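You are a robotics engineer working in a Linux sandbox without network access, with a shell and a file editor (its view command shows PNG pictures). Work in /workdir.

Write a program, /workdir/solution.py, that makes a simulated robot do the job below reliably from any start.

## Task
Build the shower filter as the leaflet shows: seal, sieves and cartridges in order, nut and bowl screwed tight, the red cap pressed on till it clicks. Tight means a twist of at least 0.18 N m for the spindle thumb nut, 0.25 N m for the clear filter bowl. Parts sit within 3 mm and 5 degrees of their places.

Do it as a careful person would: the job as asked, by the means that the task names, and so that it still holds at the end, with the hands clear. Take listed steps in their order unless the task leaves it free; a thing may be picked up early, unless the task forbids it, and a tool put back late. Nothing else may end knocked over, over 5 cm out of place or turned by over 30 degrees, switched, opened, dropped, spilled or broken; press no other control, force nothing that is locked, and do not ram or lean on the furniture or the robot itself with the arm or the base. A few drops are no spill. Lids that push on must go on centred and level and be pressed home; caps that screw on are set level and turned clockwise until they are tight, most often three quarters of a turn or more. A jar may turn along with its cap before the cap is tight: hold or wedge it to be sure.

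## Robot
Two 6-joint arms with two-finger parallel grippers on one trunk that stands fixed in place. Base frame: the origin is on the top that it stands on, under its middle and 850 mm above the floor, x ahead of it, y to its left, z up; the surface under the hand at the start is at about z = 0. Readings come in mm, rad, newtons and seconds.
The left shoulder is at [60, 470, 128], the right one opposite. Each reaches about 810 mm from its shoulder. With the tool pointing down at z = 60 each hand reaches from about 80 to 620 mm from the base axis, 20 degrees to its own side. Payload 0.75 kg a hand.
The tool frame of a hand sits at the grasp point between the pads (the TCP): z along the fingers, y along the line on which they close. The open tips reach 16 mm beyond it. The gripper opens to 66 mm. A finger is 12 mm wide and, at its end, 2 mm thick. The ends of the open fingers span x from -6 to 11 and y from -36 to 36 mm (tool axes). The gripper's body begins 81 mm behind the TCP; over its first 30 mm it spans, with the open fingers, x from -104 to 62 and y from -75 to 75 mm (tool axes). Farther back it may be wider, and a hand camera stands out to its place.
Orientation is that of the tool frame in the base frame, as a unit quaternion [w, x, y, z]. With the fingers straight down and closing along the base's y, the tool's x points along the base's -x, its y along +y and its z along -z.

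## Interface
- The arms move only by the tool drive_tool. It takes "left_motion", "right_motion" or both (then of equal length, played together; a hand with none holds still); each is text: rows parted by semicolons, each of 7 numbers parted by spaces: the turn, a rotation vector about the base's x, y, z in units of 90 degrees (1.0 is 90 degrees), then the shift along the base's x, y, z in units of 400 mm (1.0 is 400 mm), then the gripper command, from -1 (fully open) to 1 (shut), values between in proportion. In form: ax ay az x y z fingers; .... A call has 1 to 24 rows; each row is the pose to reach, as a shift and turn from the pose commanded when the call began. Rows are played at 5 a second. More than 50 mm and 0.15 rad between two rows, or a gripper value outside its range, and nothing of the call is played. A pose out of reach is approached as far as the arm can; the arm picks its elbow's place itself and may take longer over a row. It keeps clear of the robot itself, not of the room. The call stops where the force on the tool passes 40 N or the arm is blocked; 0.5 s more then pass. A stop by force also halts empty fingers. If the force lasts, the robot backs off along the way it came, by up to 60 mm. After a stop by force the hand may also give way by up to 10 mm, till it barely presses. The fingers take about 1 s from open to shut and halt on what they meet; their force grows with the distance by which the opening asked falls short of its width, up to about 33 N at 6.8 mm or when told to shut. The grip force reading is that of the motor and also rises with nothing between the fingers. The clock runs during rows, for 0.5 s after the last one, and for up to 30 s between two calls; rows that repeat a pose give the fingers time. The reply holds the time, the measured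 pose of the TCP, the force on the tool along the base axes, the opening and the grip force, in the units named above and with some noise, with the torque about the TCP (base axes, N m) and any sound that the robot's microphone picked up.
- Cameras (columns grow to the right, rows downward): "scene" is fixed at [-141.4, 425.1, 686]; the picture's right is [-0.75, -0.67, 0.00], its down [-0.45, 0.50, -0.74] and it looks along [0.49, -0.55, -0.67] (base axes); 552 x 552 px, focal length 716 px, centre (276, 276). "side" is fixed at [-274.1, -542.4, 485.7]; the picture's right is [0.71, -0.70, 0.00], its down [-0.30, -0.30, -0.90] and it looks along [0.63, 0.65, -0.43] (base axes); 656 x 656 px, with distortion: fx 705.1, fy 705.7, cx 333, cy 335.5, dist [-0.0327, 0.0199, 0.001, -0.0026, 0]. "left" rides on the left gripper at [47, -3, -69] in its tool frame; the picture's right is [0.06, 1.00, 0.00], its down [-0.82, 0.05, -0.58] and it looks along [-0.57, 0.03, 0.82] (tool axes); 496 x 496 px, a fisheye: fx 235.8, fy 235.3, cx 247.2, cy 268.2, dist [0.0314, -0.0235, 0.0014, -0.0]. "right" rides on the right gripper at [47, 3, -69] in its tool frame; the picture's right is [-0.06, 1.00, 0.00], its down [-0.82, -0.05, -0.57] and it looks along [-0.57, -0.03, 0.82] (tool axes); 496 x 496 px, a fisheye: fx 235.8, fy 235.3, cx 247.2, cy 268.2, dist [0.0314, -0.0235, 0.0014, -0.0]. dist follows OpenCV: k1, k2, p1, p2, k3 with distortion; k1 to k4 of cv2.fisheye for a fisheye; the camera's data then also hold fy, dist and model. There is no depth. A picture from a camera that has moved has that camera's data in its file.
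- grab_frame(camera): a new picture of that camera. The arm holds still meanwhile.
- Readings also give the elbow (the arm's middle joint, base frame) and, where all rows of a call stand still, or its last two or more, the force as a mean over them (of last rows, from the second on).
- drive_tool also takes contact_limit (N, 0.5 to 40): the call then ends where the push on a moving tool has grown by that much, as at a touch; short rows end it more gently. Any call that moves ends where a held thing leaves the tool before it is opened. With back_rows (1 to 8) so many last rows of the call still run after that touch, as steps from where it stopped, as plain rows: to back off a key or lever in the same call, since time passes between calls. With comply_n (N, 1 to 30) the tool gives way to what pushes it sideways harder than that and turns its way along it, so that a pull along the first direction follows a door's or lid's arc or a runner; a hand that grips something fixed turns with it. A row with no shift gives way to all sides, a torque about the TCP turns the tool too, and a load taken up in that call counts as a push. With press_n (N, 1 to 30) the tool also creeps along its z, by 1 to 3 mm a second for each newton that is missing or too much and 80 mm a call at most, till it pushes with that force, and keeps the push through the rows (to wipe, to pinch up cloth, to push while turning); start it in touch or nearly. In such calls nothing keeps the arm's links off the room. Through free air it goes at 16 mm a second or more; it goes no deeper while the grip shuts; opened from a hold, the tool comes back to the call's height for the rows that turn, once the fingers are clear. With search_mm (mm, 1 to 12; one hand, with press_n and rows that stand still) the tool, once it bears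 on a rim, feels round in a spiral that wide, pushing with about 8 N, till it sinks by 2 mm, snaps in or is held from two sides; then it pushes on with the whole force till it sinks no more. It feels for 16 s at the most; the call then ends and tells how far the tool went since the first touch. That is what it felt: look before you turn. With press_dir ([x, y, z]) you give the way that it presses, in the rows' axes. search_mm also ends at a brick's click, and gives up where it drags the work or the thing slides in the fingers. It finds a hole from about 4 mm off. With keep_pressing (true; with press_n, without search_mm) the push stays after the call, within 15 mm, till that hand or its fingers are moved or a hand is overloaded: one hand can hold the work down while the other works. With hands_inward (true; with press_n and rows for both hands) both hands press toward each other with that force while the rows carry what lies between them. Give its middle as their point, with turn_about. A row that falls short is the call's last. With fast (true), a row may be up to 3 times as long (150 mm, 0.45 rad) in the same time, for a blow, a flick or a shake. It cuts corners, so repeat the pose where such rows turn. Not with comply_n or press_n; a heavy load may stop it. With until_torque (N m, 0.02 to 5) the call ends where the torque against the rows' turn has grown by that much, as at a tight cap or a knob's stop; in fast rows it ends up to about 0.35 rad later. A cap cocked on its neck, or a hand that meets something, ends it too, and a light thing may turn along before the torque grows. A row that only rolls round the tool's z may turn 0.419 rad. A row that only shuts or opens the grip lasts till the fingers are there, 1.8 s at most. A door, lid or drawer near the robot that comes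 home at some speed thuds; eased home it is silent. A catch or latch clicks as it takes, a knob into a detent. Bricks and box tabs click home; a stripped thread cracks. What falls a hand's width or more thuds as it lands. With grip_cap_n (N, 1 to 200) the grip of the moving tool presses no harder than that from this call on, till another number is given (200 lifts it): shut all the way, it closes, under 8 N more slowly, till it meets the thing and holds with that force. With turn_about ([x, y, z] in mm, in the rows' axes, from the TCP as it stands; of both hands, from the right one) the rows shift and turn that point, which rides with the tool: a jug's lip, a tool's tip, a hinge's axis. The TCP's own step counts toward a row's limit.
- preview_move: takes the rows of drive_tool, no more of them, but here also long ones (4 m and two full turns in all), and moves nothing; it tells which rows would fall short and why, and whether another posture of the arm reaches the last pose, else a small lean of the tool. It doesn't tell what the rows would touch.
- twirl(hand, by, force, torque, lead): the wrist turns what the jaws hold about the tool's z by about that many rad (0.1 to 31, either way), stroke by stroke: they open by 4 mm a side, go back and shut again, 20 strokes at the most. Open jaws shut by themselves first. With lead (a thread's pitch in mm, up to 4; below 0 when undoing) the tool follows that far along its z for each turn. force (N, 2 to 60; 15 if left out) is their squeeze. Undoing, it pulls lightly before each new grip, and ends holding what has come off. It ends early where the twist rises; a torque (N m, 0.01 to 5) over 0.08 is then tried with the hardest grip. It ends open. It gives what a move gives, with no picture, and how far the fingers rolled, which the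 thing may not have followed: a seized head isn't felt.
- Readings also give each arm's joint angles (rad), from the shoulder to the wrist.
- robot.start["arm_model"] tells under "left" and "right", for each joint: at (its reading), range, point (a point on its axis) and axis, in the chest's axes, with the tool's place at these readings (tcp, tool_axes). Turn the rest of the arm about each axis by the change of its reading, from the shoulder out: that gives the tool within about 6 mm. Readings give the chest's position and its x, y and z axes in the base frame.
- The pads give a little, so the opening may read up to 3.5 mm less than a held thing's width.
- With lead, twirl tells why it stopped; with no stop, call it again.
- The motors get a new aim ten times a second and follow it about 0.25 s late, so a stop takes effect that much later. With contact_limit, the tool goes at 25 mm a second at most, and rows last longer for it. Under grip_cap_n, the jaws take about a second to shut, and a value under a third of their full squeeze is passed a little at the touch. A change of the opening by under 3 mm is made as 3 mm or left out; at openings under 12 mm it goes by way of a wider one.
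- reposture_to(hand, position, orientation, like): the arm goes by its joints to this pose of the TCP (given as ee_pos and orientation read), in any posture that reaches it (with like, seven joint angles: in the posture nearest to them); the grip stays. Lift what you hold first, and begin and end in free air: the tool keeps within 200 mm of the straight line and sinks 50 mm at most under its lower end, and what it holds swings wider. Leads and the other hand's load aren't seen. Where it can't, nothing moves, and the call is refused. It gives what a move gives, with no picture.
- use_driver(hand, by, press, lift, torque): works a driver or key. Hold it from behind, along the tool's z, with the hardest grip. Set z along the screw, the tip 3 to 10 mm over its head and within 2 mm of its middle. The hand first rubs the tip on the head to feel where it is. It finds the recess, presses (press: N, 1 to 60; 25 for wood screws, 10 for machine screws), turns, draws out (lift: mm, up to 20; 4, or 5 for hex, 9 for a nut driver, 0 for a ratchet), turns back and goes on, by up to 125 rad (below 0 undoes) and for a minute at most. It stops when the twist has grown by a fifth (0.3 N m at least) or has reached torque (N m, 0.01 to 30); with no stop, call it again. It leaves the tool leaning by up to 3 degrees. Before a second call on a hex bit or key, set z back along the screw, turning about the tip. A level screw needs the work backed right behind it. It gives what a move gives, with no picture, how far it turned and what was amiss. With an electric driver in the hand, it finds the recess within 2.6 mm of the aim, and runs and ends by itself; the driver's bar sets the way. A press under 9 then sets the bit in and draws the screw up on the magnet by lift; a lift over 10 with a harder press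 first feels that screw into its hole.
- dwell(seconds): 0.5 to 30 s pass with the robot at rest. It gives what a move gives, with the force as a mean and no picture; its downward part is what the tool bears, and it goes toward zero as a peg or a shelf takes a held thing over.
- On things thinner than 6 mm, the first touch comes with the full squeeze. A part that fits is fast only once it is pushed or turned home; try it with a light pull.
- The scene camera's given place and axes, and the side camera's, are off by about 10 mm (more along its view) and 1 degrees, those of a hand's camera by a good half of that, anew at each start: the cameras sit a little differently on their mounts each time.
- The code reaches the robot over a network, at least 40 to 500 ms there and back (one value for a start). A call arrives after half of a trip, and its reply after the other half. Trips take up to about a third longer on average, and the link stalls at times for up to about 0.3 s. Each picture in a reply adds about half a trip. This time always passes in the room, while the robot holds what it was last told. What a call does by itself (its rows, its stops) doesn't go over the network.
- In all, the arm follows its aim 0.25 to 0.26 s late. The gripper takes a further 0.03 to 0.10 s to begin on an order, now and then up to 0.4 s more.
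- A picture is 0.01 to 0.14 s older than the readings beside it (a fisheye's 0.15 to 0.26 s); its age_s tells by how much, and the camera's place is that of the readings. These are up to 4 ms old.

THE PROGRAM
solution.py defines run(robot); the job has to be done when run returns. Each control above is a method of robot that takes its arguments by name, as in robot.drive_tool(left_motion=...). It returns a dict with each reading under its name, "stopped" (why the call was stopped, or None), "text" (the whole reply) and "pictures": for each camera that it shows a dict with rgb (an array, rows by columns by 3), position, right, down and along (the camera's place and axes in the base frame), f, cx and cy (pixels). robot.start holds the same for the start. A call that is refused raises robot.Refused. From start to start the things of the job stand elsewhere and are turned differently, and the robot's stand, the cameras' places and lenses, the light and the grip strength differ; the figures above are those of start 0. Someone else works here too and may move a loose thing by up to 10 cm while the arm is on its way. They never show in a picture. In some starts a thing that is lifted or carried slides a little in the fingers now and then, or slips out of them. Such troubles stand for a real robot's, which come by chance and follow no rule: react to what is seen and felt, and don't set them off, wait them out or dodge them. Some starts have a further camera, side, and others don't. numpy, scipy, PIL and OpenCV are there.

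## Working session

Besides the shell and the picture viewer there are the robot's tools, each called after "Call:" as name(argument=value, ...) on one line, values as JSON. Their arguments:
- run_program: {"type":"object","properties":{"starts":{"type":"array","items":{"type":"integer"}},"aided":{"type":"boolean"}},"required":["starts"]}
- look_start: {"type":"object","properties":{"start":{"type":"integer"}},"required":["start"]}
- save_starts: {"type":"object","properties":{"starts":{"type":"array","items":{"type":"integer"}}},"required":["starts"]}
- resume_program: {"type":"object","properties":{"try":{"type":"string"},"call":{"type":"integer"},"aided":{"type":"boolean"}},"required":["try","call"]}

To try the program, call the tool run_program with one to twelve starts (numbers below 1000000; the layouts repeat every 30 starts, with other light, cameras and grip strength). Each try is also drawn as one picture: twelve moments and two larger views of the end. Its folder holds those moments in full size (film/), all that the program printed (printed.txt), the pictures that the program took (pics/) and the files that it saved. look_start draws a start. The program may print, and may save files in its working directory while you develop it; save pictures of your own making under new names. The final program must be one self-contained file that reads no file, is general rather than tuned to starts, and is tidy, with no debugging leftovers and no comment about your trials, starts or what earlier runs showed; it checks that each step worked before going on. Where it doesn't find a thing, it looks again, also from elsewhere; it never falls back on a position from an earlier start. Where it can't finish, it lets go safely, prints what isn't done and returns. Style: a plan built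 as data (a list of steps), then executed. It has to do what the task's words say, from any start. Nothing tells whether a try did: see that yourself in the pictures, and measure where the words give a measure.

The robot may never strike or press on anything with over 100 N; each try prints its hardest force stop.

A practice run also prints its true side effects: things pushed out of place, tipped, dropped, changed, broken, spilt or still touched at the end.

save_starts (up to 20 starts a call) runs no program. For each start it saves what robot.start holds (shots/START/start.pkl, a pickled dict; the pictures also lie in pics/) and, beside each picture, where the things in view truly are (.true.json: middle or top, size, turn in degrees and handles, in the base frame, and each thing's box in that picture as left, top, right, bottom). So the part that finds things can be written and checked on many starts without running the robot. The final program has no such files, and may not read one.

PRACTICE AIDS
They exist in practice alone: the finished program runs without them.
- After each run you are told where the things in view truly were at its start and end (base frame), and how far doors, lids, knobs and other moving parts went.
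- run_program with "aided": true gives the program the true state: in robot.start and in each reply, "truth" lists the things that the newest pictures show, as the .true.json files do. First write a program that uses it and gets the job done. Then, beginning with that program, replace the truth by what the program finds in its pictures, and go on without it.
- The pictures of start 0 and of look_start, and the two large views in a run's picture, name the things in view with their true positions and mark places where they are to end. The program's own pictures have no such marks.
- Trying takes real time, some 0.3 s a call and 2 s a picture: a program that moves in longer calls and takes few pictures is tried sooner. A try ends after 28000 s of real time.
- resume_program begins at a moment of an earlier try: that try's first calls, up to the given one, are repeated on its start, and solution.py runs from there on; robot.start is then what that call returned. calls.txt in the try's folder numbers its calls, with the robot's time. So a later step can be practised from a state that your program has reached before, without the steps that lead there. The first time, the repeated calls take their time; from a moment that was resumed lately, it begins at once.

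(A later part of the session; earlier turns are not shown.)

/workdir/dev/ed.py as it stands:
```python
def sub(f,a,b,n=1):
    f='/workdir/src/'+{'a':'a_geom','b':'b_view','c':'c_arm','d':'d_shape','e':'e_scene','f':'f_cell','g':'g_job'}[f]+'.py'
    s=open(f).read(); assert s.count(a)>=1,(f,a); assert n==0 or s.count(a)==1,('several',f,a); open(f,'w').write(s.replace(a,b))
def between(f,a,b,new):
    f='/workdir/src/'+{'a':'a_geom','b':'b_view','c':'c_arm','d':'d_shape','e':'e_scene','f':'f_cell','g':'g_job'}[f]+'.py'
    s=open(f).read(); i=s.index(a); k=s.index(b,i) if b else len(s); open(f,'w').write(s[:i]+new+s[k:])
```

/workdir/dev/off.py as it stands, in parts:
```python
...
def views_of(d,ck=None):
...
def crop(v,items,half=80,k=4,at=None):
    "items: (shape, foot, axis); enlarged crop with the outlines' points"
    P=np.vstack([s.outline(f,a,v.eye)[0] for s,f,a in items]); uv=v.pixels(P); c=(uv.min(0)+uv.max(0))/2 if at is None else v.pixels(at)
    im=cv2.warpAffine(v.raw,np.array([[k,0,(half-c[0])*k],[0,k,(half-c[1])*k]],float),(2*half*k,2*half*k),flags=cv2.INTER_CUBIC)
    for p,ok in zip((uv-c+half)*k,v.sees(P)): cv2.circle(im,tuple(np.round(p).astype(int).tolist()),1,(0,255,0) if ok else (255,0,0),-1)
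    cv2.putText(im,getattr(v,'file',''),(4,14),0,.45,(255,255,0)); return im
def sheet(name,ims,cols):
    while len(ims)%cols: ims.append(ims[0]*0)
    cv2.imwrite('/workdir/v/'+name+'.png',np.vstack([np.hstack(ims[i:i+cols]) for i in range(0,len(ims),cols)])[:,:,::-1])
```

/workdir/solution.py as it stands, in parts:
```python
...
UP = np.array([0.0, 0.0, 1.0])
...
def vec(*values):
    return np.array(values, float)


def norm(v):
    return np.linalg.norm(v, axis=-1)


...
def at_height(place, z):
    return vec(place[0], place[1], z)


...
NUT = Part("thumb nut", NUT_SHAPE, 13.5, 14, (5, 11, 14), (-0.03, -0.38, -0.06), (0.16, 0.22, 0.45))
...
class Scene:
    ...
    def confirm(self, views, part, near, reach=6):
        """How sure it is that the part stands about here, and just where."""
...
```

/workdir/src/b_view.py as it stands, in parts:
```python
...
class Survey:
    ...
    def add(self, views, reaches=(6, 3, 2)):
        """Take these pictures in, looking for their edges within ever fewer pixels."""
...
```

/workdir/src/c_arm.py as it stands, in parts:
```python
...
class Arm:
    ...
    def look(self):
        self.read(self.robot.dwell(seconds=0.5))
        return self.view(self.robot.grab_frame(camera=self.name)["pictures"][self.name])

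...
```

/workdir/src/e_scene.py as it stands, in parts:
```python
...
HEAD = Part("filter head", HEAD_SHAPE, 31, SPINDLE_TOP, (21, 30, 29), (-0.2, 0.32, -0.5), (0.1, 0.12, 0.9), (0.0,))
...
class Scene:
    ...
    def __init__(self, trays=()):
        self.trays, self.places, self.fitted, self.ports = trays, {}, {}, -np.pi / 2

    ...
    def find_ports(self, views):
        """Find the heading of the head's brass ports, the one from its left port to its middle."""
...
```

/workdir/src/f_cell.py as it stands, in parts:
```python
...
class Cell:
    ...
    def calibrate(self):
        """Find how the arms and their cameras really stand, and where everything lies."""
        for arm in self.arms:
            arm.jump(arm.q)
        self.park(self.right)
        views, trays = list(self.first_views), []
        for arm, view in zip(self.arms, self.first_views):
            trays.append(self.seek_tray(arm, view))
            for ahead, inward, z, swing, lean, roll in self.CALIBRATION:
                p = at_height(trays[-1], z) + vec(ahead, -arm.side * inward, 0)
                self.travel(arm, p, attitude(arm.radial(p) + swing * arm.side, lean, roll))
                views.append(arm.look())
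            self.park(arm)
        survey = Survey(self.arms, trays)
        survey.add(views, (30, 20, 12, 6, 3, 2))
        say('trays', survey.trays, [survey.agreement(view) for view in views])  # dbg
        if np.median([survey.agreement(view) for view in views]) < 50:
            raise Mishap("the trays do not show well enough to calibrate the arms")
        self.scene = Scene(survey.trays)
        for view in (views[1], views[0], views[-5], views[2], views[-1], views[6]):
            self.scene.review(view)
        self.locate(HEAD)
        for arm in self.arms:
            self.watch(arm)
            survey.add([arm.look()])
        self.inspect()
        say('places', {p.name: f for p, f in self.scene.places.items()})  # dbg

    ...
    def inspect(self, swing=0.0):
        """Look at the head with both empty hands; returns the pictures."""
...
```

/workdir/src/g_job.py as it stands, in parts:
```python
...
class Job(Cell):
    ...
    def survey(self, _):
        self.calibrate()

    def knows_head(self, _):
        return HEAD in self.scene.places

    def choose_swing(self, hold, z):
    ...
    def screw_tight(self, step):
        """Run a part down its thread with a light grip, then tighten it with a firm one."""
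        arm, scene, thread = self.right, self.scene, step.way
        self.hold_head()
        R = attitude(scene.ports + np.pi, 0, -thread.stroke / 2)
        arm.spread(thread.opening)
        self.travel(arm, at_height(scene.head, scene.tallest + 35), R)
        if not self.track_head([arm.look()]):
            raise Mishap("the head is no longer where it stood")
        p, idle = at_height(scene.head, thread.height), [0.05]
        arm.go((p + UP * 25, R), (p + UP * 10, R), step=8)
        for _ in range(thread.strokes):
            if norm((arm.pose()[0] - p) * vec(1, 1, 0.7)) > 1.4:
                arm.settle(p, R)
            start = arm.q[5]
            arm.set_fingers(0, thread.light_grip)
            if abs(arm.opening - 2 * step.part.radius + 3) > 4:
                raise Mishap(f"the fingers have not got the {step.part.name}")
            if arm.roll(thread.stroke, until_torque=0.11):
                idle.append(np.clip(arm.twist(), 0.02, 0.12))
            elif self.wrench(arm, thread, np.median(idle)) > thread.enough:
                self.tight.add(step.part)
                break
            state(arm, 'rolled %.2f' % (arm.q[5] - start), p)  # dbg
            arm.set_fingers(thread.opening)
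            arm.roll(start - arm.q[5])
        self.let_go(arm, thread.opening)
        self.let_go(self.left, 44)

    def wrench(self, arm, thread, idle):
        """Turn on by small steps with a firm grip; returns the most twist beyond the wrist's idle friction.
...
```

```bash
cd /workdir; grep -H "DROP\|resumed" runs/04[78]_*/out.txt
```

```text
runs/047_start110/out.txt:resumed /workdir/runs/041_start110
runs/047_start110/out.txt:DROP white cartridge [218.1  99.7   4. ] ([209.0, 101.0, 15.0], 0)
runs/047_start110/out.txt:DROP thumb nut [ 203.5 -210.3    4. ] ([228.0, -186.0, 11.0], 180)
runs/047_start110/out.txt:DROP black cartridge [218.8 221.7   4. ] ([215.0, 223.0, 15.0], 0)
runs/047_start110/out.txt:DROP red cap [ 282.6 -302.     4. ] ([276.0, -305.0, 12.0], 0)
runs/047_start110/out.txt:DROP orange cartridge [218.3 160.4   4. ] ([214.0, 160.0, 15.0], 0)
runs/047_start110/out.txt:DROP white cartridge [211.7 101.8   4. ] ([210.0, 100.0, 15.0], 0)
runs/047_start110/out.txt:DROP black cartridge [218.4 223.3   4. ] ([210.0, 220.0, 15.0], 0)
runs/047_start110/out.txt:DROP red cap [ 277.2 -304.8    4. ] ([275.0, -305.0, 12.0], 0)
runs/047_start110/out.txt:DROP orange cartridge [217.6 160.6   4. ] ([216.0, 160.0, 15.0], 0)
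runs/047_start110/out.txt:DROP white cartridge [213.1 100.7   4. ] ([209.0, 102.0, 15.0], 0)
runs/047_start110/out.txt:DROP black cartridge [213.6 220.9   4. ] ([208.0, 220.0, 15.0], 0)
runs/047_start110/out.txt:DROP red cap [ 276.6 -305.1    4. ] ([274.0, -308.0, 12.0], 0)
runs/047_start110/out.txt:DROP orange cartridge [219.  160.6   4. ] ([215.0, 161.0, 15.0], 0)
runs/047_start110/out.txt:DROP white cartridge [210. 103.   4.] ([206.0, 103.0, 15.0], 0)
runs/047_start110/out.txt:DROP black cartridge [210.2 221.2   4. ] ([202.0, 223.0, 15.0], 0)
runs/047_start110/out.txt:DROP red cap [ 274.9 -307.4    4. ] ([272.0, -306.0, 12.0], 0)
runs/047_start110/out.txt:DROP orange cartridge [218.7 161.8   4. ] ([215.0, 163.0, 15.0], 0)
runs/048_start117/out.txt:resumed /workdir/runs/041_start117
runs/048_start117/out.txt:DROP white cartridge [260.9 100.8   4. ] ([270.0, 100.0, 15.0], 0)
runs/048_start117/out.txt:DROP thumb nut [ 256.3 -211.9    4. ] ([259.0, -216.0, 11.0], 0)
runs/048_start117/out.txt:DROP black cartridge [261.3 223.2   4. ] ([263.0, 223.0, 15.0], 0)
runs/048_start117/out.txt:DROP red cap [ 336.4 -302.6    4. ] ([339.0, -305.0, 12.0], 0)
runs/048_start117/out.txt:DROP orange cartridge [261.8 162.1   4. ] ([267.0, 160.0, 15.0], 0)
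runs/048_start117/out.txt:DROP white cartridge [265.4 102.8   4. ] ([268.0, 101.0, 15.0], 0)
runs/048_start117/out.txt:DROP thumb nut [ 255.6 -212.7    4. ] ([255.0, -218.0, 11.0], 0)
runs/048_start117/out.txt:DROP black cartridge [257.9 224.9   4. ] ([259.0, 223.0, 15.0], 0)
runs/048_start117/out.txt:DROP red cap [ 334.8 -303.4    4. ] ([336.0, -305.0, 12.0], 0)
runs/048_start117/out.txt:DROP orange cartridge [260.9 161.7   4. ] ([262.0, 161.0, 15.0], 0)
runs/048_start117/out.txt:DROP white cartridge [262.1 102.    4. ] ([267.0, 99.0, 15.0], 0)
runs/048_start117/out.txt:DROP thumb nut [ 251.8 -215.5    4. ] ([253.0, -217.0, 11.0], 0)
runs/048_start117/out.txt:DROP black cartridge [254.2 225.2   4. ] ([259.0, 224.0, 15.0], 0)
runs/048_start117/out.txt:DROP red cap [ 332.4 -302.9    4. ] ([335.0, -305.0, 12.0], 0)
runs/048_start117/out.txt:DROP orange cartridge [257.3 162.9   4. ] ([249.0, 158.0, 15.0], 0)
runs/048_start117/out.txt:DROP white cartridge [262.5 101.5   4. ] ([264.0, 99.0, 15.0], 0)
runs/048_start117/out.txt:DROP thumb nut [ 249.9 -214.6    4. ] ([252.0, -216.0, 11.0], 0)
runs/048_start117/out.txt:DROP black cartridge [254.5 226.2   4. ] ([260.0, 229.0, 15.0], 0)
runs/048_start117/out.txt:DROP red cap [ 331.6 -302.5    4. ] ([334.0, -305.0, 12.0], 0)
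runs/048_start117/out.txt:DROP orange cartridge [244.2 159.6   4. ] ([242.0, 152.0, 15.0], 0)
```

```bash
cd /workdir; ./fin; cmp solution.py keep/final_v1.py && echo same; cat > dev/upside.py <<'EOF'
from off import *
j,V,L=views_of('/workdir/runs/047_start110','/workdir/runs/041_start110/ck_cal.pkl')
ims=[]
for v in V:
    t=next((t for t in v.truth or [] if 'nut' in t['name']),None)
    if not t or v.arm.name!='right': continue
    near=at_height(np.array(t['centre'])+vec(1.5,1.7,0),4)
    if norm(near-v.eye)>330: continue
    s,f=j.scene.confirm([v],NUT,near)
    print(v.file,t['tilt'],round(float(norm(near-v.eye))),round(s,2),f-near)
    if len(ims)<8: ims.append(crop(v,[(NUT.shape,f,UP)],30,5))
sheet('upside',ims,4)
EOF
cd dev; python3 upside.py
```

```text
same
090_right.png 0 226 0.65 [0.04 0.12 0.  ]
095_right.png 0 126 0.44 [ 0.06 -0.11  0.  ]
106_right.png 0 126 0.0 [-0.59  0.1   0.  ]
113_right.png 180 262 0.59 [-2.17 -0.99  0.  ]
148_right.png 180 282 0.27 [-0.06  1.94  0.  ]
152_right.png 180 212 0.45 [-0.19  0.55 -4.  ]
167_right.png 180 211 0.26 [-0.71  1.    0.  ]
173_right.png 180 298 0.41 [ 0.31 -3.35  0.  ]
257_right.png 180 282 0.51 [ 0.32 -3.58  0.  ]
261_right.png 180 212 0.0 [ 0.55 -6.64  0.  ]
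272_right.png 180 213 0.27 [ 0.28 -0.04  0.  ]
278_right.png 180 300 0.36 [ 0.43 -3.38  0.  ]
359_right.png 180 285 0.28 [0.6  2.04 0.  ]
364_right.png 180 214 0.0 [ 0.89 -7.02  0.  ]
373_right.png 180 214 0.28 [0.33 4.68 0.  ]
379_right.png 180 299 0.41 [ 0.45 -3.35  0.  ]
458_right.png 180 286 0.51 [ 0.43 -3.37  0.  ]
462_right.png 180 215 0.0 [ 0.64 -6.91  0.  ]
472_right.png 180 215 0.3 [-0.04  5.6   0.  ]
478_right.png 180 301 0.35 [ 0.15 -3.09  0.  ]
```

View /workdir/v/upside.png

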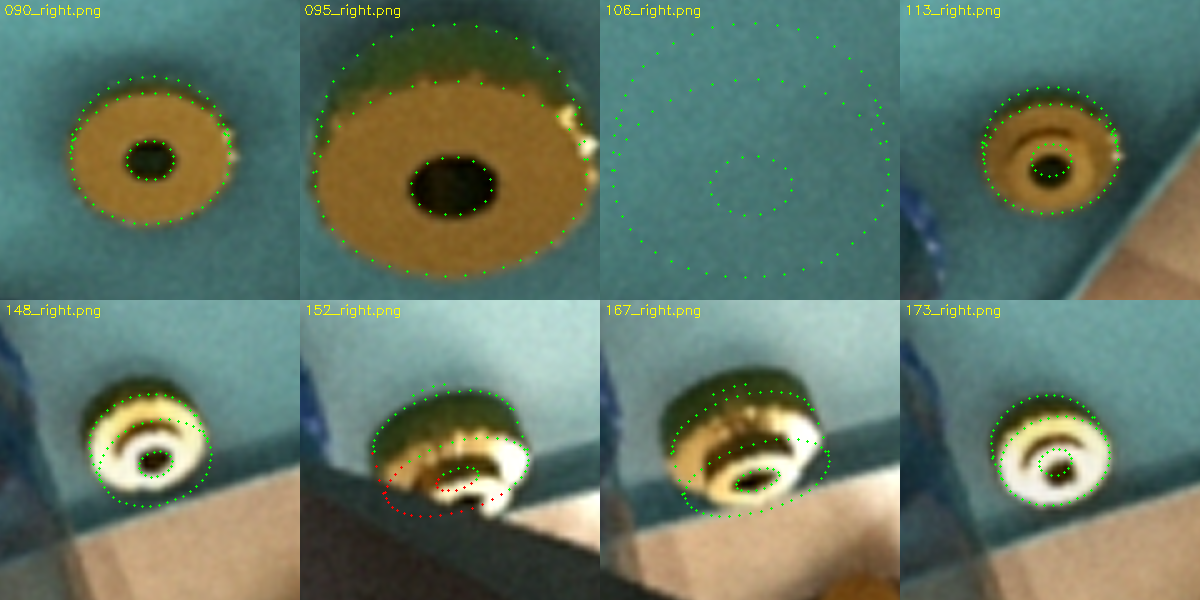

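```bash
cd /workdir/dev; python3 - <<'EOF'
from ed import *
sub('e','self.trays, self.places, self.fitted, self.ports = trays, {}, {}, -np.pi / 2','self.trays, self.places, self.fitted, self.ports = trays, {}, {}, None')
sub('f','''            survey.add([arm.look()])
        self.inspect()
''','''            survey.add([arm.look()])
        self.scene.find_ports(self.inspect())
''')
sub('g','''        return HEAD in self.scene.places
''','''        return self.scene.ports is not None
''')
sub('g','''            elif self.wrench(arm, thread, np.median(idle)) > thread.enough:
                self.tight.add(step.part)
''','''            elif (twist := self.wrench(arm, thread, np.median(idle))) > thread.enough:
                print(f"The {step.part.name} is tight at {twist:.2f} N m.")
                self.tight.add(step.part)
''')
EOF
cd ..; ./mk; cat dev/sumry.py
```

```text
import sys,re,pickle,numpy as np
for d in sys.argv[1:]:
    T=open(d+'/out.txt').read().split('\n'); print('==',d,open(d+'/printed.txt').read().strip().split('\n')[-1][:60])
    n=0; ent=[]; sits=[]; hand=[]; head=[]; tw=[]
    for l in T:
        if l.startswith('STEP'):
            if n: ent.append(n)
            n=0; step=l
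        if ' depth 1 ' in l: n+=1
        if l.startswith('  sits'): sits.append(re.search(r'57\.\d\] ([\d.]+)',l).group(1))
        if l.startswith('   in hand'): hand.append(float(l.split()[-2]))
        if l.startswith('   head ['): head.append(float(l.split()[-1]))
        if l.startswith('  twists'): tw.append(l.split('[')[1].split(']')[0].split(', ')[-3:])
        if l.startswith(('MISHAP','HEARD','   head went')) and 'snap' not in l: print('   ',step[5:],'|',l[:130])
    print('    enter',ent,'sits',' '.join(sits),'| hand min %.2f head min %.2f'%(min(hand or [0]),min(head or [0])),tw)
```

Call:
run_program(starts=[145,146,147,148,149,120,121,122,123,124,125,126])

```text
start 145: the program ran to its end; ended at 1285 s after 819 calls; force stops 0; side effects: none; picture: runs/049_start145/film.png
truly, at the start (base frame, mm): filter head middle [294.0, -64.0, 71.0], turned -88.0 degrees; seal ring middle [258.0, -292.0, 14.0], turned -91.0 degrees; sieve disc middle [337.0, 190.0, 8.0], turned -90.0 degrees; sieve disc middle [337.0, 130.0, 8.0], turned -90.0 degrees; white floss cartridge middle [265.0, 99.0, 15.0], turned -90.0 degrees; black carbon cartridge middle [265.0, 221.0, 15.0], turned -90.0 degrees; orange bead cartridge middle [265.0, 160.0, 15.0], turned -90.0 degrees; spindle thumb nut middle [255.0, -202.0, 11.0], turned -91.0 degrees; clear filter bowl middle [327.0, -209.0, 69.0], turned -91.0 degrees; red vent cap middle [333.0, -294.0, 12.0], turned -91.0 degrees; cartridge tray middle [300.0, 160.0, 6.0], turned -90.0 degrees; filter parts tray middle [294.0, -248.0, 6.0], turned -91.0 degrees; shower filter leaflet middle [550.0, -50.0, 133.0], turned -90.0 degrees
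truly, at the end (base frame, mm): filter head middle [293.0, -60.0, 71.0], turned -92.0 degrees; seal ring middle [293.0, -60.0, 33.0], turned -46.0 degrees; sieve disc middle [293.0, -59.0, 48.0], turned -93.0 degrees; sieve disc middle [293.0, -60.0, 122.0], turned -97.0 degrees; white floss cartridge middle [293.0, -59.0, 63.0], turned -66.0 degrees; black carbon cartridge middle [294.0, -60.0, 85.0], turned -53.0 degrees; orange bead cartridge middle [293.0, -60.0, 107.0], turned -140.0 degrees; spindle thumb nut middle [293.0, -60.0, 133.0], turned -88.0 degrees; clear filter bowl middle [293.0, -60.0, 100.0], turned 74.0 degrees; red vent cap middle [293.0, -60.0, 164.0], turned -59.0 degrees; filter parts tray middle [294.0, -248.0, 6.0], turned -91.0 degrees; cartridge tray middle [296.0, 160.0, 6.0], turned -90.0 degrees
The thumb nut is tight at 0.29 N m.
The bowl is tight at 0.36 N m.
The filter is built.

start 146: the program ran to its end; ended at 1872 s after 941 calls; force stops 0; side effects: none; picture: runs/049_start146/film.png
truly, at the start (base frame, mm): filter head middle [298.0, -90.0, 71.0], turned -89.0 degrees; seal ring middle [265.0, -305.0, 14.0], turned -90.0 degrees; sieve disc middle [337.0, 190.0, 8.0], turned -90.0 degrees; sieve disc middle [337.0, 130.0, 8.0], turned -90.0 degrees; white floss cartridge middle [265.0, 99.0, 15.0], turned -90.0 degrees; black carbon cartridge middle [265.0, 221.0, 15.0], turned -90.0 degrees; orange bead cartridge middle [265.0, 160.0, 15.0], turned -90.0 degrees; spindle thumb nut middle [260.0, -215.0, 11.0], turned -90.0 degrees; clear filter bowl middle [332.0, -220.0, 69.0], turned -90.0 degrees; red vent cap middle [340.0, -305.0, 12.0], turned -90.0 degrees; cartridge tray middle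 [300.0, 160.0, 6.0], turned -90.0 degrees; filter parts tray middle [300.0, -260.0, 6.0], turned -90.0 degrees; shower filter leaflet middle [550.0, -50.0, 133.0], turned -90.0 degrees
truly, at the end (base frame, mm): filter head middle [299.0, -89.0, 71.0], turned -91.0 degrees; seal ring middle [298.0, -89.0, 33.0], turned -51.0 degrees; sieve disc middle [299.0, -88.0, 122.0], turned -97.0 degrees; sieve disc middle [299.0, -89.0, 48.0], turned -92.0 degrees; white floss cartridge middle [299.0, -89.0, 63.0], turned -64.0 degrees; black carbon cartridge middle [299.0, -89.0, 85.0], turned -59.0 degrees; orange bead cartridge middle [299.0, -88.0, 107.0], turned -127.0 degrees; spindle thumb nut middle [299.0, -89.0, 133.0], turned -89.0 degrees; clear filter bowl middle [299.0, -89.0, 100.0], turned 61.0 degrees; red vent cap middle [299.0, -89.0, 164.0], turned -46.0 degrees; filter parts tray middle [300.0, -260.0, 6.0], turned -90.0 degrees; cartridge tray middle [300.0, 160.0, 6.0], turned -90.0 degrees
The thumb nut is tight at 0.28 N m.
The bowl is tight at 0.36 N m.
The filter is built.

start 147: the program ran to its end; ended at 1481 s after 814 calls; force stops 0; side effects: none; picture: runs/049_start147/film.png
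truly, at the start (base frame, mm): filter head middle [283.0, -81.0, 71.0], turned -100.0 degrees; seal ring middle [265.0, -305.0, 14.0], turned -90.0 degrees; sieve disc middle [337.0, 190.0, 8.0], turned -90.0 degrees; sieve disc middle [337.0, 130.0, 8.0], turned -90.0 degrees; white floss cartridge middle [265.0, 99.0, 15.0], turned -90.0 degrees; black carbon cartridge middle [265.0, 221.0, 15.0], turned -90.0 degrees; orange bead cartridge middle [265.0, 160.0, 15.0], turned -90.0 degrees; spindle thumb nut middle [260.0, -215.0, 11.0], turned -90.0 degrees; clear filter bowl middle [332.0, -220.0, 69.0], turned -90.0 degrees; red vent cap middle [340.0, -305.0, 12.0], turned -90.0 degrees; cartridge tray middle [300.0, 160.0, 6.0], turned -90.0 degrees; filter parts tray middle [300.0, -260.0, 6.0], turned -90.0 degrees; shower filter leaflet middle [550.0, -50.0, 133.0], turned -90.0 degrees
truly, at the end (base frame, mm): filter head middle [275.0, -78.0, 71.0], turned -107.0 degrees; seal ring middle [275.0, -78.0, 33.0], turned -59.0 degrees; sieve disc middle [275.0, -77.0, 48.0], turned -98.0 degrees; sieve disc middle [276.0, -77.0, 122.0], turned -101.0 degrees; white floss cartridge middle [275.0, -77.0, 63.0], turned -65.0 degrees; black carbon cartridge middle [275.0, -77.0, 85.0], turned -63.0 degrees; orange bead cartridge middle [275.0, -77.0, 107.0], turned -129.0 degrees; spindle thumb nut middle [275.0, -78.0, 133.0], turned -89.0 degrees; clear filter bowl middle [275.0, -78.0, 100.0], turned -14.0 degrees; red vent cap middle [275.0, -78.0, 164.0], turned -55.0 degrees; filter parts tray middle [300.0, -260.0, 6.0], turned -90.0 degrees; cartridge tray middle [300.0, 160.0, 6.0], turned -90.0 degrees
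The thumb nut is tight at 0.27 N m.
The bowl is tight at 0.36 N m.
The filter is built.

start 148: the program ran to its end; ended at 1719 s after 891 calls; force stops 0; side effects: none; picture: runs/049_start148/film.png
truly, at the start (base frame, mm): filter head middle [178.0, -31.0, 71.0], turned -91.0 degrees; seal ring middle [160.0, -250.0, 14.0], turned -92.0 degrees; sieve disc middle [236.0, 246.0, 8.0], turned -90.0 degrees; sieve disc middle [236.0, 186.0, 8.0], turned -90.0 degrees; white floss cartridge middle [164.0, 155.0, 15.0], turned -90.0 degrees; black carbon cartridge middle [164.0, 277.0, 15.0], turned -90.0 degrees; orange bead cartridge middle [164.0, 216.0, 15.0], turned -90.0 degrees; spindle thumb nut middle [158.0, -160.0, 11.0], turned -92.0 degrees; clear filter bowl middle [230.0, -167.0, 69.0], turned -92.0 degrees; red vent cap middle [235.0, -253.0, 12.0], turned -92.0 degrees; shower filter leaflet middle [450.0, 0.0, 133.0], turned -90.0 degrees; cartridge tray middle [199.0, 216.0, 6.0], turned -90.0 degrees; filter parts tray middle [197.0, -206.0, 6.0], turned -92.0 degrees
truly, at the end (base frame, mm): filter head middle [178.0, -33.0, 71.0], turned -97.0 degrees; seal ring middle [178.0, -33.0, 33.0], turned -48.0 degrees; sieve disc middle [179.0, -32.0, 122.0], turned -107.0 degrees; sieve disc middle [179.0, -32.0, 48.0], turned -103.0 degrees; white floss cartridge middle [178.0, -32.0, 63.0], turned -64.0 degrees; black carbon cartridge middle [178.0, -32.0, 85.0], turned -66.0 degrees; orange bead cartridge middle [178.0, -33.0, 107.0], turned 178.0 degrees; spindle thumb nut middle [178.0, -33.0, 133.0], turned -78.0 degrees; clear filter bowl middle [178.0, -33.0, 100.0], turned 69.0 degrees; red vent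 cap middle [178.0, -33.0, 164.0], turned -63.0 degrees; cartridge tray middle [199.0, 216.0, 6.0], turned -90.0 degrees; filter parts tray middle [197.0, -206.0, 6.0], turned -92.0 degrees; shower filter leaflet middle [450.0, 0.0, 133.0], turned -90.0 degrees
stack the orange cartridge: stopped in row 3 (left hand): the held thing left the tool; the commanded pose is now the measured one
The thumb nut is tight at 0.28 N m.
The bowl is tight at 0.38 N m.
The filter is built.

start 149: the program ran to its end; ended at 1523 s after 884 calls; force stops 0; side effects: none; picture: runs/049_start149/film.png
truly, at the start (base frame, mm): filter head middle [304.0, -84.0, 71.0], turned -89.0 degrees; seal ring middle [265.0, -305.0, 14.0], turned -90.0 degrees; sieve disc middle [328.0, 197.0, 8.0], turned -91.0 degrees; sieve disc middle [327.0, 137.0, 8.0], turned -91.0 degrees; white floss cartridge middle [255.0, 107.0, 15.0], turned -91.0 degrees; black carbon cartridge middle [257.0, 229.0, 15.0], turned -91.0 degrees; orange bead cartridge middle [256.0, 168.0, 15.0], turned -91.0 degrees; spindle thumb nut middle [260.0, -215.0, 11.0], turned -90.0 degrees; clear filter bowl middle [332.0, -220.0, 69.0], turned -90.0 degrees; red vent cap middle [340.0, -305.0, 12.0], turned -90.0 degrees; cartridge tray middle [291.0, 167.0, 6.0], turned -91.0 degrees; shower filter leaflet middle [544.0, -51.0, 133.0], turned -90.0 degrees; filter parts tray middle [300.0, -260.0, 6.0], turned -90.0 degrees
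truly, at the end (base frame, mm): filter head middle [306.0, -87.0, 71.0], turned -88.0 degrees; seal ring middle [306.0, -87.0, 33.0], turned -45.0 degrees; sieve disc middle [306.0, -86.0, 48.0], turned -88.0 degrees; sieve disc middle [306.0, -86.0, 122.0], turned -93.0 degrees; white floss cartridge middle [306.0, -86.0, 63.0], turned -62.0 degrees; black carbon cartridge middle [306.0, -87.0, 85.0], turned -51.0 degrees; orange bead cartridge middle [306.0, -86.0, 107.0], turned -121.0 degrees; spindle thumb nut middle [306.0, -87.0, 133.0], turned -85.0 degrees; clear filter bowl middle [306.0, -87.0, 100.0], turned 76.0 degrees; red vent cap middle [306.0, -87.0, 164.0], turned -57.0 degrees; filter parts tray middle [300.0, -260.0, 6.0], turned -90.0 degrees; cartridge tray middle [292.0, 168.0, 6.0], turned -91.0 degrees
The thumb nut is tight at 0.28 N m.
The bowl is tight at 0.42 N m.
The filter is built.

start 120: the program ran to its end; ended at 1574 s after 920 calls; force stops 0; side effects: none; picture: runs/049_start120/film.png
truly, at the start (base frame, mm): filter head middle [321.0, -82.0, 71.0], turned -84.0 degrees; seal ring middle [255.0, -291.0, 14.0], turned -91.0 degrees; sieve disc middle [331.0, 195.0, 8.0], turned -92.0 degrees; sieve disc middle [330.0, 135.0, 8.0], turned -92.0 degrees; white floss cartridge middle [257.0, 106.0, 15.0], turned -92.0 degrees; black carbon cartridge middle [260.0, 228.0, 15.0], turned -92.0 degrees; orange bead cartridge middle [259.0, 167.0, 15.0], turned -92.0 degrees; spindle thumb nut middle [252.0, -201.0, 11.0], turned -91.0 degrees; clear filter bowl middle [323.0, -207.0, 69.0], turned -91.0 degrees; red vent cap middle [330.0, -293.0, 12.0], turned -91.0 degrees; cartridge tray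 middle [294.0, 166.0, 6.0], turned -92.0 degrees; filter parts tray middle [291.0, -247.0, 6.0], turned -91.0 degrees; shower filter leaflet middle [550.0, -50.0, 133.0], turned -90.0 degrees
truly, at the end (base frame, mm): filter head middle [315.0, -83.0, 71.0], turned -86.0 degrees; seal ring middle [315.0, -83.0, 33.0], turned -77.0 degrees; sieve disc middle [315.0, -82.0, 122.0], turned -93.0 degrees; sieve disc middle [315.0, -82.0, 48.0], turned -88.0 degrees; white floss cartridge middle [315.0, -82.0, 63.0], turned -62.0 degrees; black carbon cartridge middle [315.0, -83.0, 85.0], turned -57.0 degrees; orange bead cartridge middle [315.0, -82.0, 107.0], turned -124.0 degrees; spindle thumb nut middle [315.0, -83.0, 133.0], turned -88.0 degrees; clear filter bowl middle [315.0, -83.0, 100.0], turned 73.0 degrees; red vent cap middle [315.0, -83.0, 164.0], turned -62.0 degrees; filter parts tray middle [291.0, -247.0, 6.0], turned -91.0 degrees; cartridge tray middle [294.0, 166.0, 6.0], turned -92.0 degrees
The thumb nut is tight at 0.28 N m.
The bowl is tight at 0.37 N m.
The filter is built.

start 121: the program ran to its end; ended at 1838 s after 970 calls; force stops 0; side effects: none; picture: runs/049_start121/film.png
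truly, at the start (base frame, mm): filter head middle [278.0, -45.0, 71.0], turned -97.0 degrees; seal ring middle [265.0, -305.0, 14.0], turned -90.0 degrees; sieve disc middle [334.0, 201.0, 8.0], turned -89.0 degrees; sieve disc middle [335.0, 141.0, 8.0], turned -89.0 degrees; white floss cartridge middle [263.0, 109.0, 15.0], turned -89.0 degrees; black carbon cartridge middle [262.0, 231.0, 15.0], turned -89.0 degrees; orange bead cartridge middle [263.0, 170.0, 15.0], turned -89.0 degrees; spindle thumb nut middle [260.0, -215.0, 11.0], turned -90.0 degrees; clear filter bowl middle [332.0, -220.0, 69.0], turned -90.0 degrees; red vent cap middle [340.0, -305.0, 12.0], turned -90.0 degrees; cartridge tray middle [298.0, 170.0, 6.0], turned -89.0 degrees; shower filter leaflet middle [550.0, -50.0, 133.0], turned -90.0 degrees; filter parts tray middle [300.0, -260.0, 6.0], turned -90.0 degrees
truly, at the end (base frame, mm): filter head middle [273.0, -44.0, 71.0], turned -102.0 degrees; seal ring middle [272.0, -44.0, 33.0], turned -45.0 degrees; sieve disc middle [273.0, -44.0, 122.0], turned -96.0 degrees; sieve disc middle [273.0, -44.0, 48.0], turned -93.0 degrees; white floss cartridge middle [273.0, -44.0, 63.0], turned -63.0 degrees; black carbon cartridge middle [273.0, -44.0, 85.0], turned -60.0 degrees; orange bead cartridge middle [273.0, -43.0, 107.0], turned -132.0 degrees; spindle thumb nut middle [273.0, -44.0, 133.0], turned 144.0 degrees; clear filter bowl middle [273.0, -44.0, 100.0], turned 63.0 degrees; red vent cap middle [273.0, -44.0, 164.0], turned -47.0 degrees; filter parts tray middle [300.0, -260.0, 6.0], turned -90.0 degrees; cartridge tray middle [298.0, 170.0, 6.0], turned -89.0 degrees
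stack the orange cartridge: stopped in row 3 (left hand): the held thing left the tool; the commanded pose is now the measured one
The thumb nut is tight at 0.28 N m.
set the bowl on the head: stopped in row 3 (right hand): the held thing left the tool; the commanded pose is now the measured one
The bowl is tight at 0.41 N m.
The filter is built.

start 122: the program ran to its end; ended at 511 s after 371 calls; force stops 0; side effects: none; picture: runs/049_start122/film.png
truly, at the start (base frame, mm): filter head middle [278.0, -42.0, 71.0], turned -105.0 degrees; seal ring middle [265.0, -305.0, 14.0], turned -90.0 degrees; sieve disc middle [333.0, 191.0, 8.0], turned -93.0 degrees; sieve disc middle [330.0, 131.0, 8.0], turned -93.0 degrees; white floss cartridge middle [257.0, 103.0, 15.0], turned -93.0 degrees; black carbon cartridge middle [263.0, 225.0, 15.0], turned -93.0 degrees; orange bead cartridge middle [260.0, 164.0, 15.0], turned -93.0 degrees; spindle thumb nut middle [260.0, -215.0, 11.0], turned -90.0 degrees; clear filter bowl middle [332.0, -220.0, 69.0], turned -90.0 degrees; red vent cap middle [340.0, -305.0, 12.0], turned -90.0 degrees; shower filter leaflet middle [550.0, -50.0, 133.0], turned -90.0 degrees; cartridge tray middle [295.0, 163.0, 6.0], turned -93.0 degrees; filter parts tray middle [300.0, -260.0, 6.0], turned -90.0 degrees
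truly, at the end (base frame, mm): filter head middle [278.0, -42.0, 71.0], turned -105.0 degrees; seal ring middle [280.0, -43.0, 41.0], turned -46.0 degrees; sieve disc middle [333.0, 191.0, 8.0], turned -93.0 degrees; sieve disc middle [330.0, 131.0, 8.0], turned -93.0 degrees; white floss cartridge middle [257.0, 103.0, 15.0], turned -93.0 degrees; black carbon cartridge middle [263.0, 225.0, 15.0], turned -93.0 degrees; orange bead cartridge middle [260.0, 164.0, 15.0], turned -93.0 degrees; spindle thumb nut middle [260.0, -215.0, 11.0], turned -90.0 degrees; clear filter bowl middle [332.0, -220.0, 69.0], turned -90.0 degrees; red vent cap middle [340.0, -305.0, 12.0], turned -90.0 degrees; filter parts tray middle [300.0, -260.0, 6.0], turned -90.0 degrees; cartridge tray middle [295.0, 163.0, 6.0], turned -93.0 degrees
lay the seal on the head: stopped in row 17 (right hand): the held thing left the tool; the commanded pose is now the measured one
lay the seal on the head: the seal ring is nowhere to be seen
lay the seal on the head: the seal ring is nowhere to be seen
lay the seal on the head: the seal ring is nowhere to be seen
lay the seal on the head: the seal ring is nowhere to be seen
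lay the seal on the head: the seal ring is nowhere to be seen
Not done: lay the seal on the head; stack the lower sieve; stack the white cartridge; stack the black cartridge; stack the orange cartridge; stack the upper sieve; set the nut on the spindle; screw the nut tight; set the bowl on the head; screw the bowl tight; set the red cap on the bowl; press the red cap till it clicks

start 123: the program ran to its end; ended at 1597 s after 922 calls; force stops 0; side effects: none; picture: runs/049_start123/film.png
truly, at the start (base frame, mm): filter head middle [279.0, -63.0, 71.0], turned -94.0 degrees; seal ring middle [266.0, -301.0, 14.0], turned -90.0 degrees; sieve disc middle [337.0, 190.0, 8.0], turned -90.0 degrees; sieve disc middle [337.0, 130.0, 8.0], turned -90.0 degrees; white floss cartridge middle [265.0, 99.0, 15.0], turned -90.0 degrees; black carbon cartridge middle [265.0, 221.0, 15.0], turned -90.0 degrees; orange bead cartridge middle [265.0, 160.0, 15.0], turned -90.0 degrees; spindle thumb nut middle [261.0, -211.0, 11.0], turned -90.0 degrees; clear filter bowl middle [333.0, -216.0, 69.0], turned -90.0 degrees; red vent cap middle [341.0, -301.0, 12.0], turned -90.0 degrees; shower filter leaflet middle [550.0, -50.0, 133.0], turned -90.0 degrees; filter parts tray middle [301.0, -256.0, 6.0], turned -90.0 degrees; cartridge tray middle [300.0, 160.0, 6.0], turned -90.0 degrees
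truly, at the end (base frame, mm): filter head middle [275.0, -60.0, 71.0], turned -98.0 degrees; seal ring middle [276.0, -60.0, 33.0], turned -44.0 degrees; sieve disc middle [276.0, -60.0, 122.0], turned -103.0 degrees; sieve disc middle [275.0, -59.0, 48.0], turned -92.0 degrees; white floss cartridge middle [276.0, -59.0, 63.0], turned -48.0 degrees; black carbon cartridge middle [275.0, -60.0, 85.0], turned -50.0 degrees; orange bead cartridge middle [275.0, -59.0, 107.0], turned -140.0 degrees; spindle thumb nut middle [275.0, -60.0, 133.0], turned -84.0 degrees; clear filter bowl middle [275.0, -60.0, 100.0], turned 80.0 degrees; red vent cap middle [275.0, -60.0, 164.0], turned -54.0 degrees; filter parts tray middle [300.0, -256.0, 6.0], turned -90.0 degrees; cartridge tray middle [299.0, 160.0, 6.0], turned -90.0 degrees
The thumb nut is tight at 0.29 N m.
The bowl is tight at 0.41 N m.
The filter is built.

start 124: the program ran to its end; ended at 1646 s after 921 calls; force stops 0; side effects: none; picture: runs/049_start124/film.png
truly, at the start (base frame, mm): filter head middle [269.0, -73.0, 71.0], turned -84.0 degrees; seal ring middle [210.0, -290.0, 14.0], turned -91.0 degrees; sieve disc middle [287.0, 190.0, 8.0], turned -90.0 degrees; sieve disc middle [287.0, 130.0, 8.0], turned -90.0 degrees; white floss cartridge middle [215.0, 99.0, 15.0], turned -90.0 degrees; black carbon cartridge middle [215.0, 221.0, 15.0], turned -90.0 degrees; orange bead cartridge middle [215.0, 160.0, 15.0], turned -90.0 degrees; spindle thumb nut middle [206.0, -200.0, 11.0], turned -91.0 degrees; clear filter bowl middle [278.0, -206.0, 69.0], turned -91.0 degrees; red vent cap middle [285.0, -291.0, 12.0], turned -91.0 degrees; shower filter leaflet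 middle [500.0, -50.0, 133.0], turned -90.0 degrees; cartridge tray middle [250.0, 160.0, 6.0], turned -90.0 degrees; filter parts tray middle [246.0, -246.0, 6.0], turned -91.0 degrees
truly, at the end (base frame, mm): filter head middle [270.0, -71.0, 71.0], turned -86.0 degrees; seal ring middle [270.0, -72.0, 33.0], turned -81.0 degrees; sieve disc middle [270.0, -71.0, 48.0], turned -93.0 degrees; sieve disc middle [271.0, -71.0, 122.0], turned -104.0 degrees; white floss cartridge middle [270.0, -71.0, 63.0], turned -48.0 degrees; black carbon cartridge middle [270.0, -71.0, 85.0], turned -65.0 degrees; orange bead cartridge middle [271.0, -71.0, 107.0], turned -60.0 degrees; spindle thumb nut middle [270.0, -71.0, 133.0], turned -56.0 degrees; clear filter bowl middle [270.0, -71.0, 100.0], turned 16.0 degrees; red vent cap middle [270.0, -71.0, 164.0], turned -60.0 degrees; filter parts tray middle [246.0, -246.0, 6.0], turned -91.0 degrees; cartridge tray middle [250.0, 160.0, 6.0], turned -90.0 degrees; shower filter leaflet middle [500.0, -50.0, 133.0], turned -90.0 degrees
The thumb nut is tight at 0.28 N m.
The bowl is tight at 0.37 N m.
The filter is built.

start 125: the program ran to its end; ended at 1499 s after 844 calls; force stops 0; side effects: none; picture: runs/049_start125/film.png
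truly, at the start (base frame, mm): filter head middle [230.0, -46.0, 71.0], turned -74.0 degrees; seal ring middle [209.0, -288.0, 14.0], turned -92.0 degrees; sieve disc middle [287.0, 190.0, 8.0], turned -90.0 degrees; sieve disc middle [287.0, 130.0, 8.0], turned -90.0 degrees; white floss cartridge middle [215.0, 99.0, 15.0], turned -90.0 degrees; black carbon cartridge middle [215.0, 221.0, 15.0], turned -90.0 degrees; orange bead cartridge middle [215.0, 160.0, 15.0], turned -90.0 degrees; spindle thumb nut middle [207.0, -198.0, 11.0], turned -92.0 degrees; clear filter bowl middle [279.0, -205.0, 69.0], turned -92.0 degrees; red vent cap middle [284.0, -291.0, 12.0], turned -92.0 degrees; shower filter leaflet middle [500.0, -50.0, 133.0], turned -90.0 degrees; cartridge tray middle [250.0, 160.0, 6.0], turned -90.0 degrees; filter parts tray middle [246.0, -244.0, 6.0], turned -92.0 degrees
truly, at the end (base frame, mm): filter head middle [224.0, -45.0, 71.0], turned -80.0 degrees; seal ring middle [224.0, -45.0, 33.0], turned -39.0 degrees; sieve disc middle [224.0, -45.0, 48.0], turned -99.0 degrees; sieve disc middle [224.0, -44.0, 122.0], turned -104.0 degrees; white floss cartridge middle [224.0, -45.0, 63.0], turned -66.0 degrees; black carbon cartridge middle [224.0, -44.0, 85.0], turned -78.0 degrees; orange bead cartridge middle [224.0, -44.0, 107.0], turned -73.0 degrees; spindle thumb nut middle [224.0, -45.0, 133.0], turned -80.0 degrees; clear filter bowl middle [224.0, -45.0, 100.0], turned 19.0 degrees; red vent cap middle [224.0, -45.0, 164.0], turned -56.0 degrees; filter parts tray middle [245.0, -244.0, 6.0], turned -92.0 degrees; cartridge tray middle [250.0, 160.0, 6.0], turned -90.0 degrees; shower filter leaflet middle [500.0, -50.0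, 133.0], turned -90.0 degrees
The thumb nut is tight at 0.28 N m.
The bowl is tight at 0.39 N m.
The filter is built.

start 126: the program ran to its end; ended at 1519 s after 857 calls; force stops 0; side effects: none; picture: runs/049_start126/film.png
truly, at the start (base frame, mm): filter head middle [281.0, -85.0, 71.0], turned -81.0 degrees; seal ring middle [265.0, -305.0, 14.0], turned -90.0 degrees; sieve disc middle [337.0, 190.0, 8.0], turned -90.0 degrees; sieve disc middle [337.0, 130.0, 8.0], turned -90.0 degrees; white floss cartridge middle [265.0, 99.0, 15.0], turned -90.0 degrees; black carbon cartridge middle [265.0, 221.0, 15.0], turned -90.0 degrees; orange bead cartridge middle [265.0, 160.0, 15.0], turned -90.0 degrees; spindle thumb nut middle [260.0, -215.0, 11.0], turned -90.0 degrees; clear filter bowl middle [332.0, -220.0, 69.0], turned -90.0 degrees; red vent cap middle [340.0, -305.0, 12.0], turned -90.0 degrees; filter parts tray middle [300.0, -260.0, 6.0], turned -90.0 degrees; cartridge tray middle [300.0, 160.0, 6.0], turned -90.0 degrees; shower filter leaflet middle [550.0, -50.0, 133.0], turned -90.0 degrees
truly, at the end (base frame, mm): filter head middle [281.0, -90.0, 71.0], turned -83.0 degrees; seal ring middle [280.0, -90.0, 33.0], turned -54.0 degrees; sieve disc middle [281.0, -89.0, 122.0], turned -98.0 degrees; sieve disc middle [281.0, -89.0, 48.0], turned -94.0 degrees; white floss cartridge middle [281.0, -90.0, 63.0], turned -67.0 degrees; black carbon cartridge middle [280.0, -89.0, 85.0], turned -57.0 degrees; orange bead cartridge middle [281.0, -89.0, 107.0], turned -125.0 degrees; spindle thumb nut middle [281.0, -90.0, 133.0], turned -86.0 degrees; clear filter bowl middle [281.0, -90.0, 100.0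], turned 78.0 degrees; red vent cap middle [281.0, -90.0, 164.0], turned -57.0 degrees; filter parts tray middle [300.0, -265.0, 6.0], turned -89.0 degrees; cartridge tray middle [300.0, 160.0, 6.0], turned -90.0 degrees
The thumb nut is tight at 0.28 N m.
The bowl is tight at 0.40 N m.
The filter is built.
```

```bash
cd /workdir; ./fin; cp solution.py keep/final_v2.py; python3 dev/sumry.py runs/049_start*| cut -c1-220; echo; awk '/STEP lay the seal on the head 0/,/STEP lay the seal on the head 2/' runs/049_start122/out.txt | cut -c1-200 | head -50; ls runs/049_start122/pics | sed -n 15,40p | tr '\n' ' '
```

```text
== runs/049_start120 The filter is built.
    enter [4, 1, 1, 1, 2, 1, 1] sits 0.79 0.75 0.85 0.72 0.82 0.84 0.71 0.7 0.81 0.78 0.8 0.88 | hand min 0.49 head min 0.43 [['0.3', '0.25', '0.28'], ['0.38', '0.4', '0.43']]
== runs/049_start121 The filter is built.
    stack the orange cartridge 0 | MISHAP stopped in row 3 (left hand): the held thing left the tool; the commanded pose is now the measured one
    set the bowl on the head 0 | MISHAP stopped in row 3 (right hand): the held thing left the tool; the commanded pose is now the measured one
    enter [1, 1, 1, 1, 1, 3, 1] sits 0.76 0.72 0.9 0.7 0.35 0.4 0.89 0.83 0.71 0.73 0.21 0.19 0.8 0.78 0.91 0.88 | hand min 0.51 head min 0.40 [['0.28', '0.28', '0.27'], ['0.36', '0.47', '0.52']]
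== runs/049_start122 Not done: lay the seal on the head; stack the lower sieve; s
    lay the seal on the head 0 | HEARD 64 thud
    lay the seal on the head 0 | MISHAP stopped in row 17 (right hand): the held thing left the tool; the commanded pose is now the measured one
    lay the seal on the head 1 | MISHAP the seal ring is nowhere to be seen
    lay the seal on the head 2 | MISHAP the seal ring is nowhere to be seen
    lay the seal on the head 3 | MISHAP the seal ring is nowhere to be seen
    lay the seal on the head 4 | MISHAP the seal ring is nowhere to be seen
    lay the seal on the head 5 | MISHAP the seal ring is nowhere to be seen
    enter [] sits 0.42 0.38 0.39 0.34 0.39 0.32 0.36 0.32 0.42 0.36 | hand min 0.78 head min 0.42 []
== runs/049_start123 The filter is built.
    enter [1, 1, 1, 1, 4, 3, 1] sits 0.79 0.78 0.88 0.74 0.82 0.79 0.75 0.69 0.85 0.84 0.92 0.91 | hand min 0.61 head min 0.47 [['0.27', '0.31', '0.3'], ['0.36', '0.52', '0.53']]
== runs/049_start124 The filter is built.
    enter [1, 1, 1, 1, 4, 3, 1] sits 0.69 0.77 0.86 0.82 0.78 0.82 0.71 0.76 0.83 0.81 0.94 0.91 | hand min 0.57 head min 0.45 [['0.28', '0.3', '0.27'], ['0.38', '0.46', '0.48']]
== runs/049_start125 The filter is built.
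    enter [1, 1, 2, 1, 1, 1, 1] sits 0.81 0.73 0.89 0.8 0.9 0.79 0.75 0.68 0.81 0.83 0.94 0.96 | hand min 0.60 head min 0.43 [['0.28', '0.28', '0.29'], ['0.36', '0.41', '0.44']]
== runs/049_start126 The filter is built.
    enter [1, 1, 1, 1, 1, 2, 1] sits 0.73 0.82 0.88 0.67 0.88 0.84 0.74 0.68 0.85 0.79 0.9 0.86 | hand min 0.55 head min 0.49 [['0.28', '0.29', '0.32'], ['0.42', '0.44', '0.55']]
== runs/049_start145 The filter is built.
    enter [2, 1, 1, 1, 1, 1, 1] sits 0.82 0.7 0.86 0.63 0.87 0.75 0.69 0.68 0.78 0.8 0.88 0.85 | hand min 0.57 head min 0.41 [['0.29', '0.3', '0.33'], ['0.28', '0.36', '0.44']]
== runs/049_start146 The filter is built.
    enter [1, 1, 1, 1, 4, 1, 1] sits 0.82 0.73 0.91 0.73 0.83 0.8 0.71 0.72 0.78 0.76 0.89 0.82 | hand min 0.54 head min 0.48 [['0.3', '0.28', '0.32'], ['0.37', '0.39', '0.37']]
== runs/049_start147 The filter is built.
    enter [1, 1, 1, 1, 1, 1, 1] sits 0.79 0.78 0.87 0.77 0.81 0.79 0.74 0.68 0.85 0.82 0.88 0.84 | hand min 0.60 head min 0.47 [['0.27', '0.29', '0.28'], ['0.3', '0.43', '0.46']]
== runs/049_start148 The filter is built.
    stack the orange cartridge 0 | MISHAP stopped in row 3 (left hand): the held thing left the tool; the commanded pose is now the measured one
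    enter [2, 1, 1, 1, 1, 1, 1] sits 0.8 0.74 0.88 0.72 0.36 0.35 0.83 0.78 0.69 0.73 0.82 0.78 0.86 0.82 | hand min 0.56 head min 0.48 [['0.29', '0.28', '0.3'], ['0.36', '0.44', '0.42']]
== runs/049_start149 The filter is built.
    enter [1, 1, 1, 1, 1, 1, 1] sits 0.74 0.78 0.91 0.82 0.8 0.79 0.72 0.7 0.83 0.81 0.95 0.95 | hand min 0.47 head min 0.46 [['0.28', '0.28', '0.28'], ['0.34', '0.49', '0.55']]

STEP lay the seal on the head 0
   find bowl 0.71 [ 335.6 -217.     4. ] 1
   find red cap 0.94 [ 344.6 -302.1    4. ] 1
   find seal ring 0.71 [ 268.8 -302.    11. ] 1
  close up seal ring [ 268.5 -301.9   11. ] [-0.3  0.1  0. ] 0.61
  57 r down [0.2 0.2 1. ] F [ 0.9 -0.6  2. ] M [ -7.  -7. -12.] w 16.3 0.1  
  59 r shut [-0.1 -0.4  0.8] F [ 0.7 -0.2 -0.9] M [ 0. -5.  3.] w 3.4 11.3  
   in hand [ 9.8 25.2 15. ] change [ 1.2  0.2 -3.7] [ 0.1 -1.7 -0.1] 0.78 3.4
  swing 1.1102230246251565e-16
HEARD 64 thud
STOPPED 64 stopped in row 17 (right hand): the held thing left the tool; the commanded pose is now the measured one
MISHAP stopped in row 17 (right hand): the held thing left the tool; the commanded pose is now the measured one
STEP lay the seal on the head 1
   head [280.9 -40.1   0.6] moved [ 0.2 -0.4  0.6] 0.47
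  sits seal ring [ 2.  -0.8 -2. ] [-2.6  1.3 57.2] 0.42 0.62
   head [280.7 -40.3   0.5] moved [-0.1 -0.2  0.5] 0.47
  sits seal ring [ 1.8 -1.2 -0.7] [-1.6  0.3 57.3] 0.38 0.68
   find bowl 0.68 [ 335.4 -217.1    4. ] 1
   find red cap 0.92 [ 344.6 -302.2    4. ] 1
   find seal ring 0.22 [ 353.3 -190.3   11. ] 5
   find seal ring 0.2 [ 353.9 -191.2   11. ] 1
   find seal ring 0.12 [238.2  97.7   0. ] 1
   find seal ring 0.1 [ 365.4 -193.4    4. ] 1
   find seal ring 0.07 [ 270.7 -302.     4. ] 1
   find seal ring 0.13 [ 353.5 -189.4   11. ] 4
   find seal ring 0.15 [ 138.7 -435.     0. ] 5
   find seal ring 0.15 [262.1  92.1   4. ] 4
   find seal ring 0.2 [277.7 232.9   4. ] 3
   find seal ring 0.12 [276.2 220.8   4. ] 4
   find seal ring 0.2 [275.9 232.7  11. ] 4
MISHAP the seal ring is nowhere to be seen
STEP lay the seal on the head 2
019_left.json 019_left.png 023_left.json 023_left.png 028_right.json 028_right.png 032_right.json 032_right.png 035_right.json 035_right.png 039_right.json 039_right.png 042_right.json 042_right.png 048_left.json 048_left.png 052_right.json 052_right.png 054_left.json 054_left.png 056_right.json 056_right.png 061_right.json 061_right.png 066_right.json 066_right.png 
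```

```bash
cd /workdir/dev; cat > crook.py <<'EOF'
from off import *
j,V,L=views_of('/workdir/runs/049_start122')
ims=[]
for v in V:
    if v.call>64 and len(ims)<6:
        ims.append(crop(v,[(HEAD.shape,vec(280.8,-40.2,0),UP)],60,4,at=vec(281,-40,45)))
sheet('crook',ims,3)
print(L[64][2]['right_ee_pos'],L[63][2].get('right_ee_pos'))
EOF
python3 crook.py
```

```text
[290.0, -61.4, 171.0] None
```

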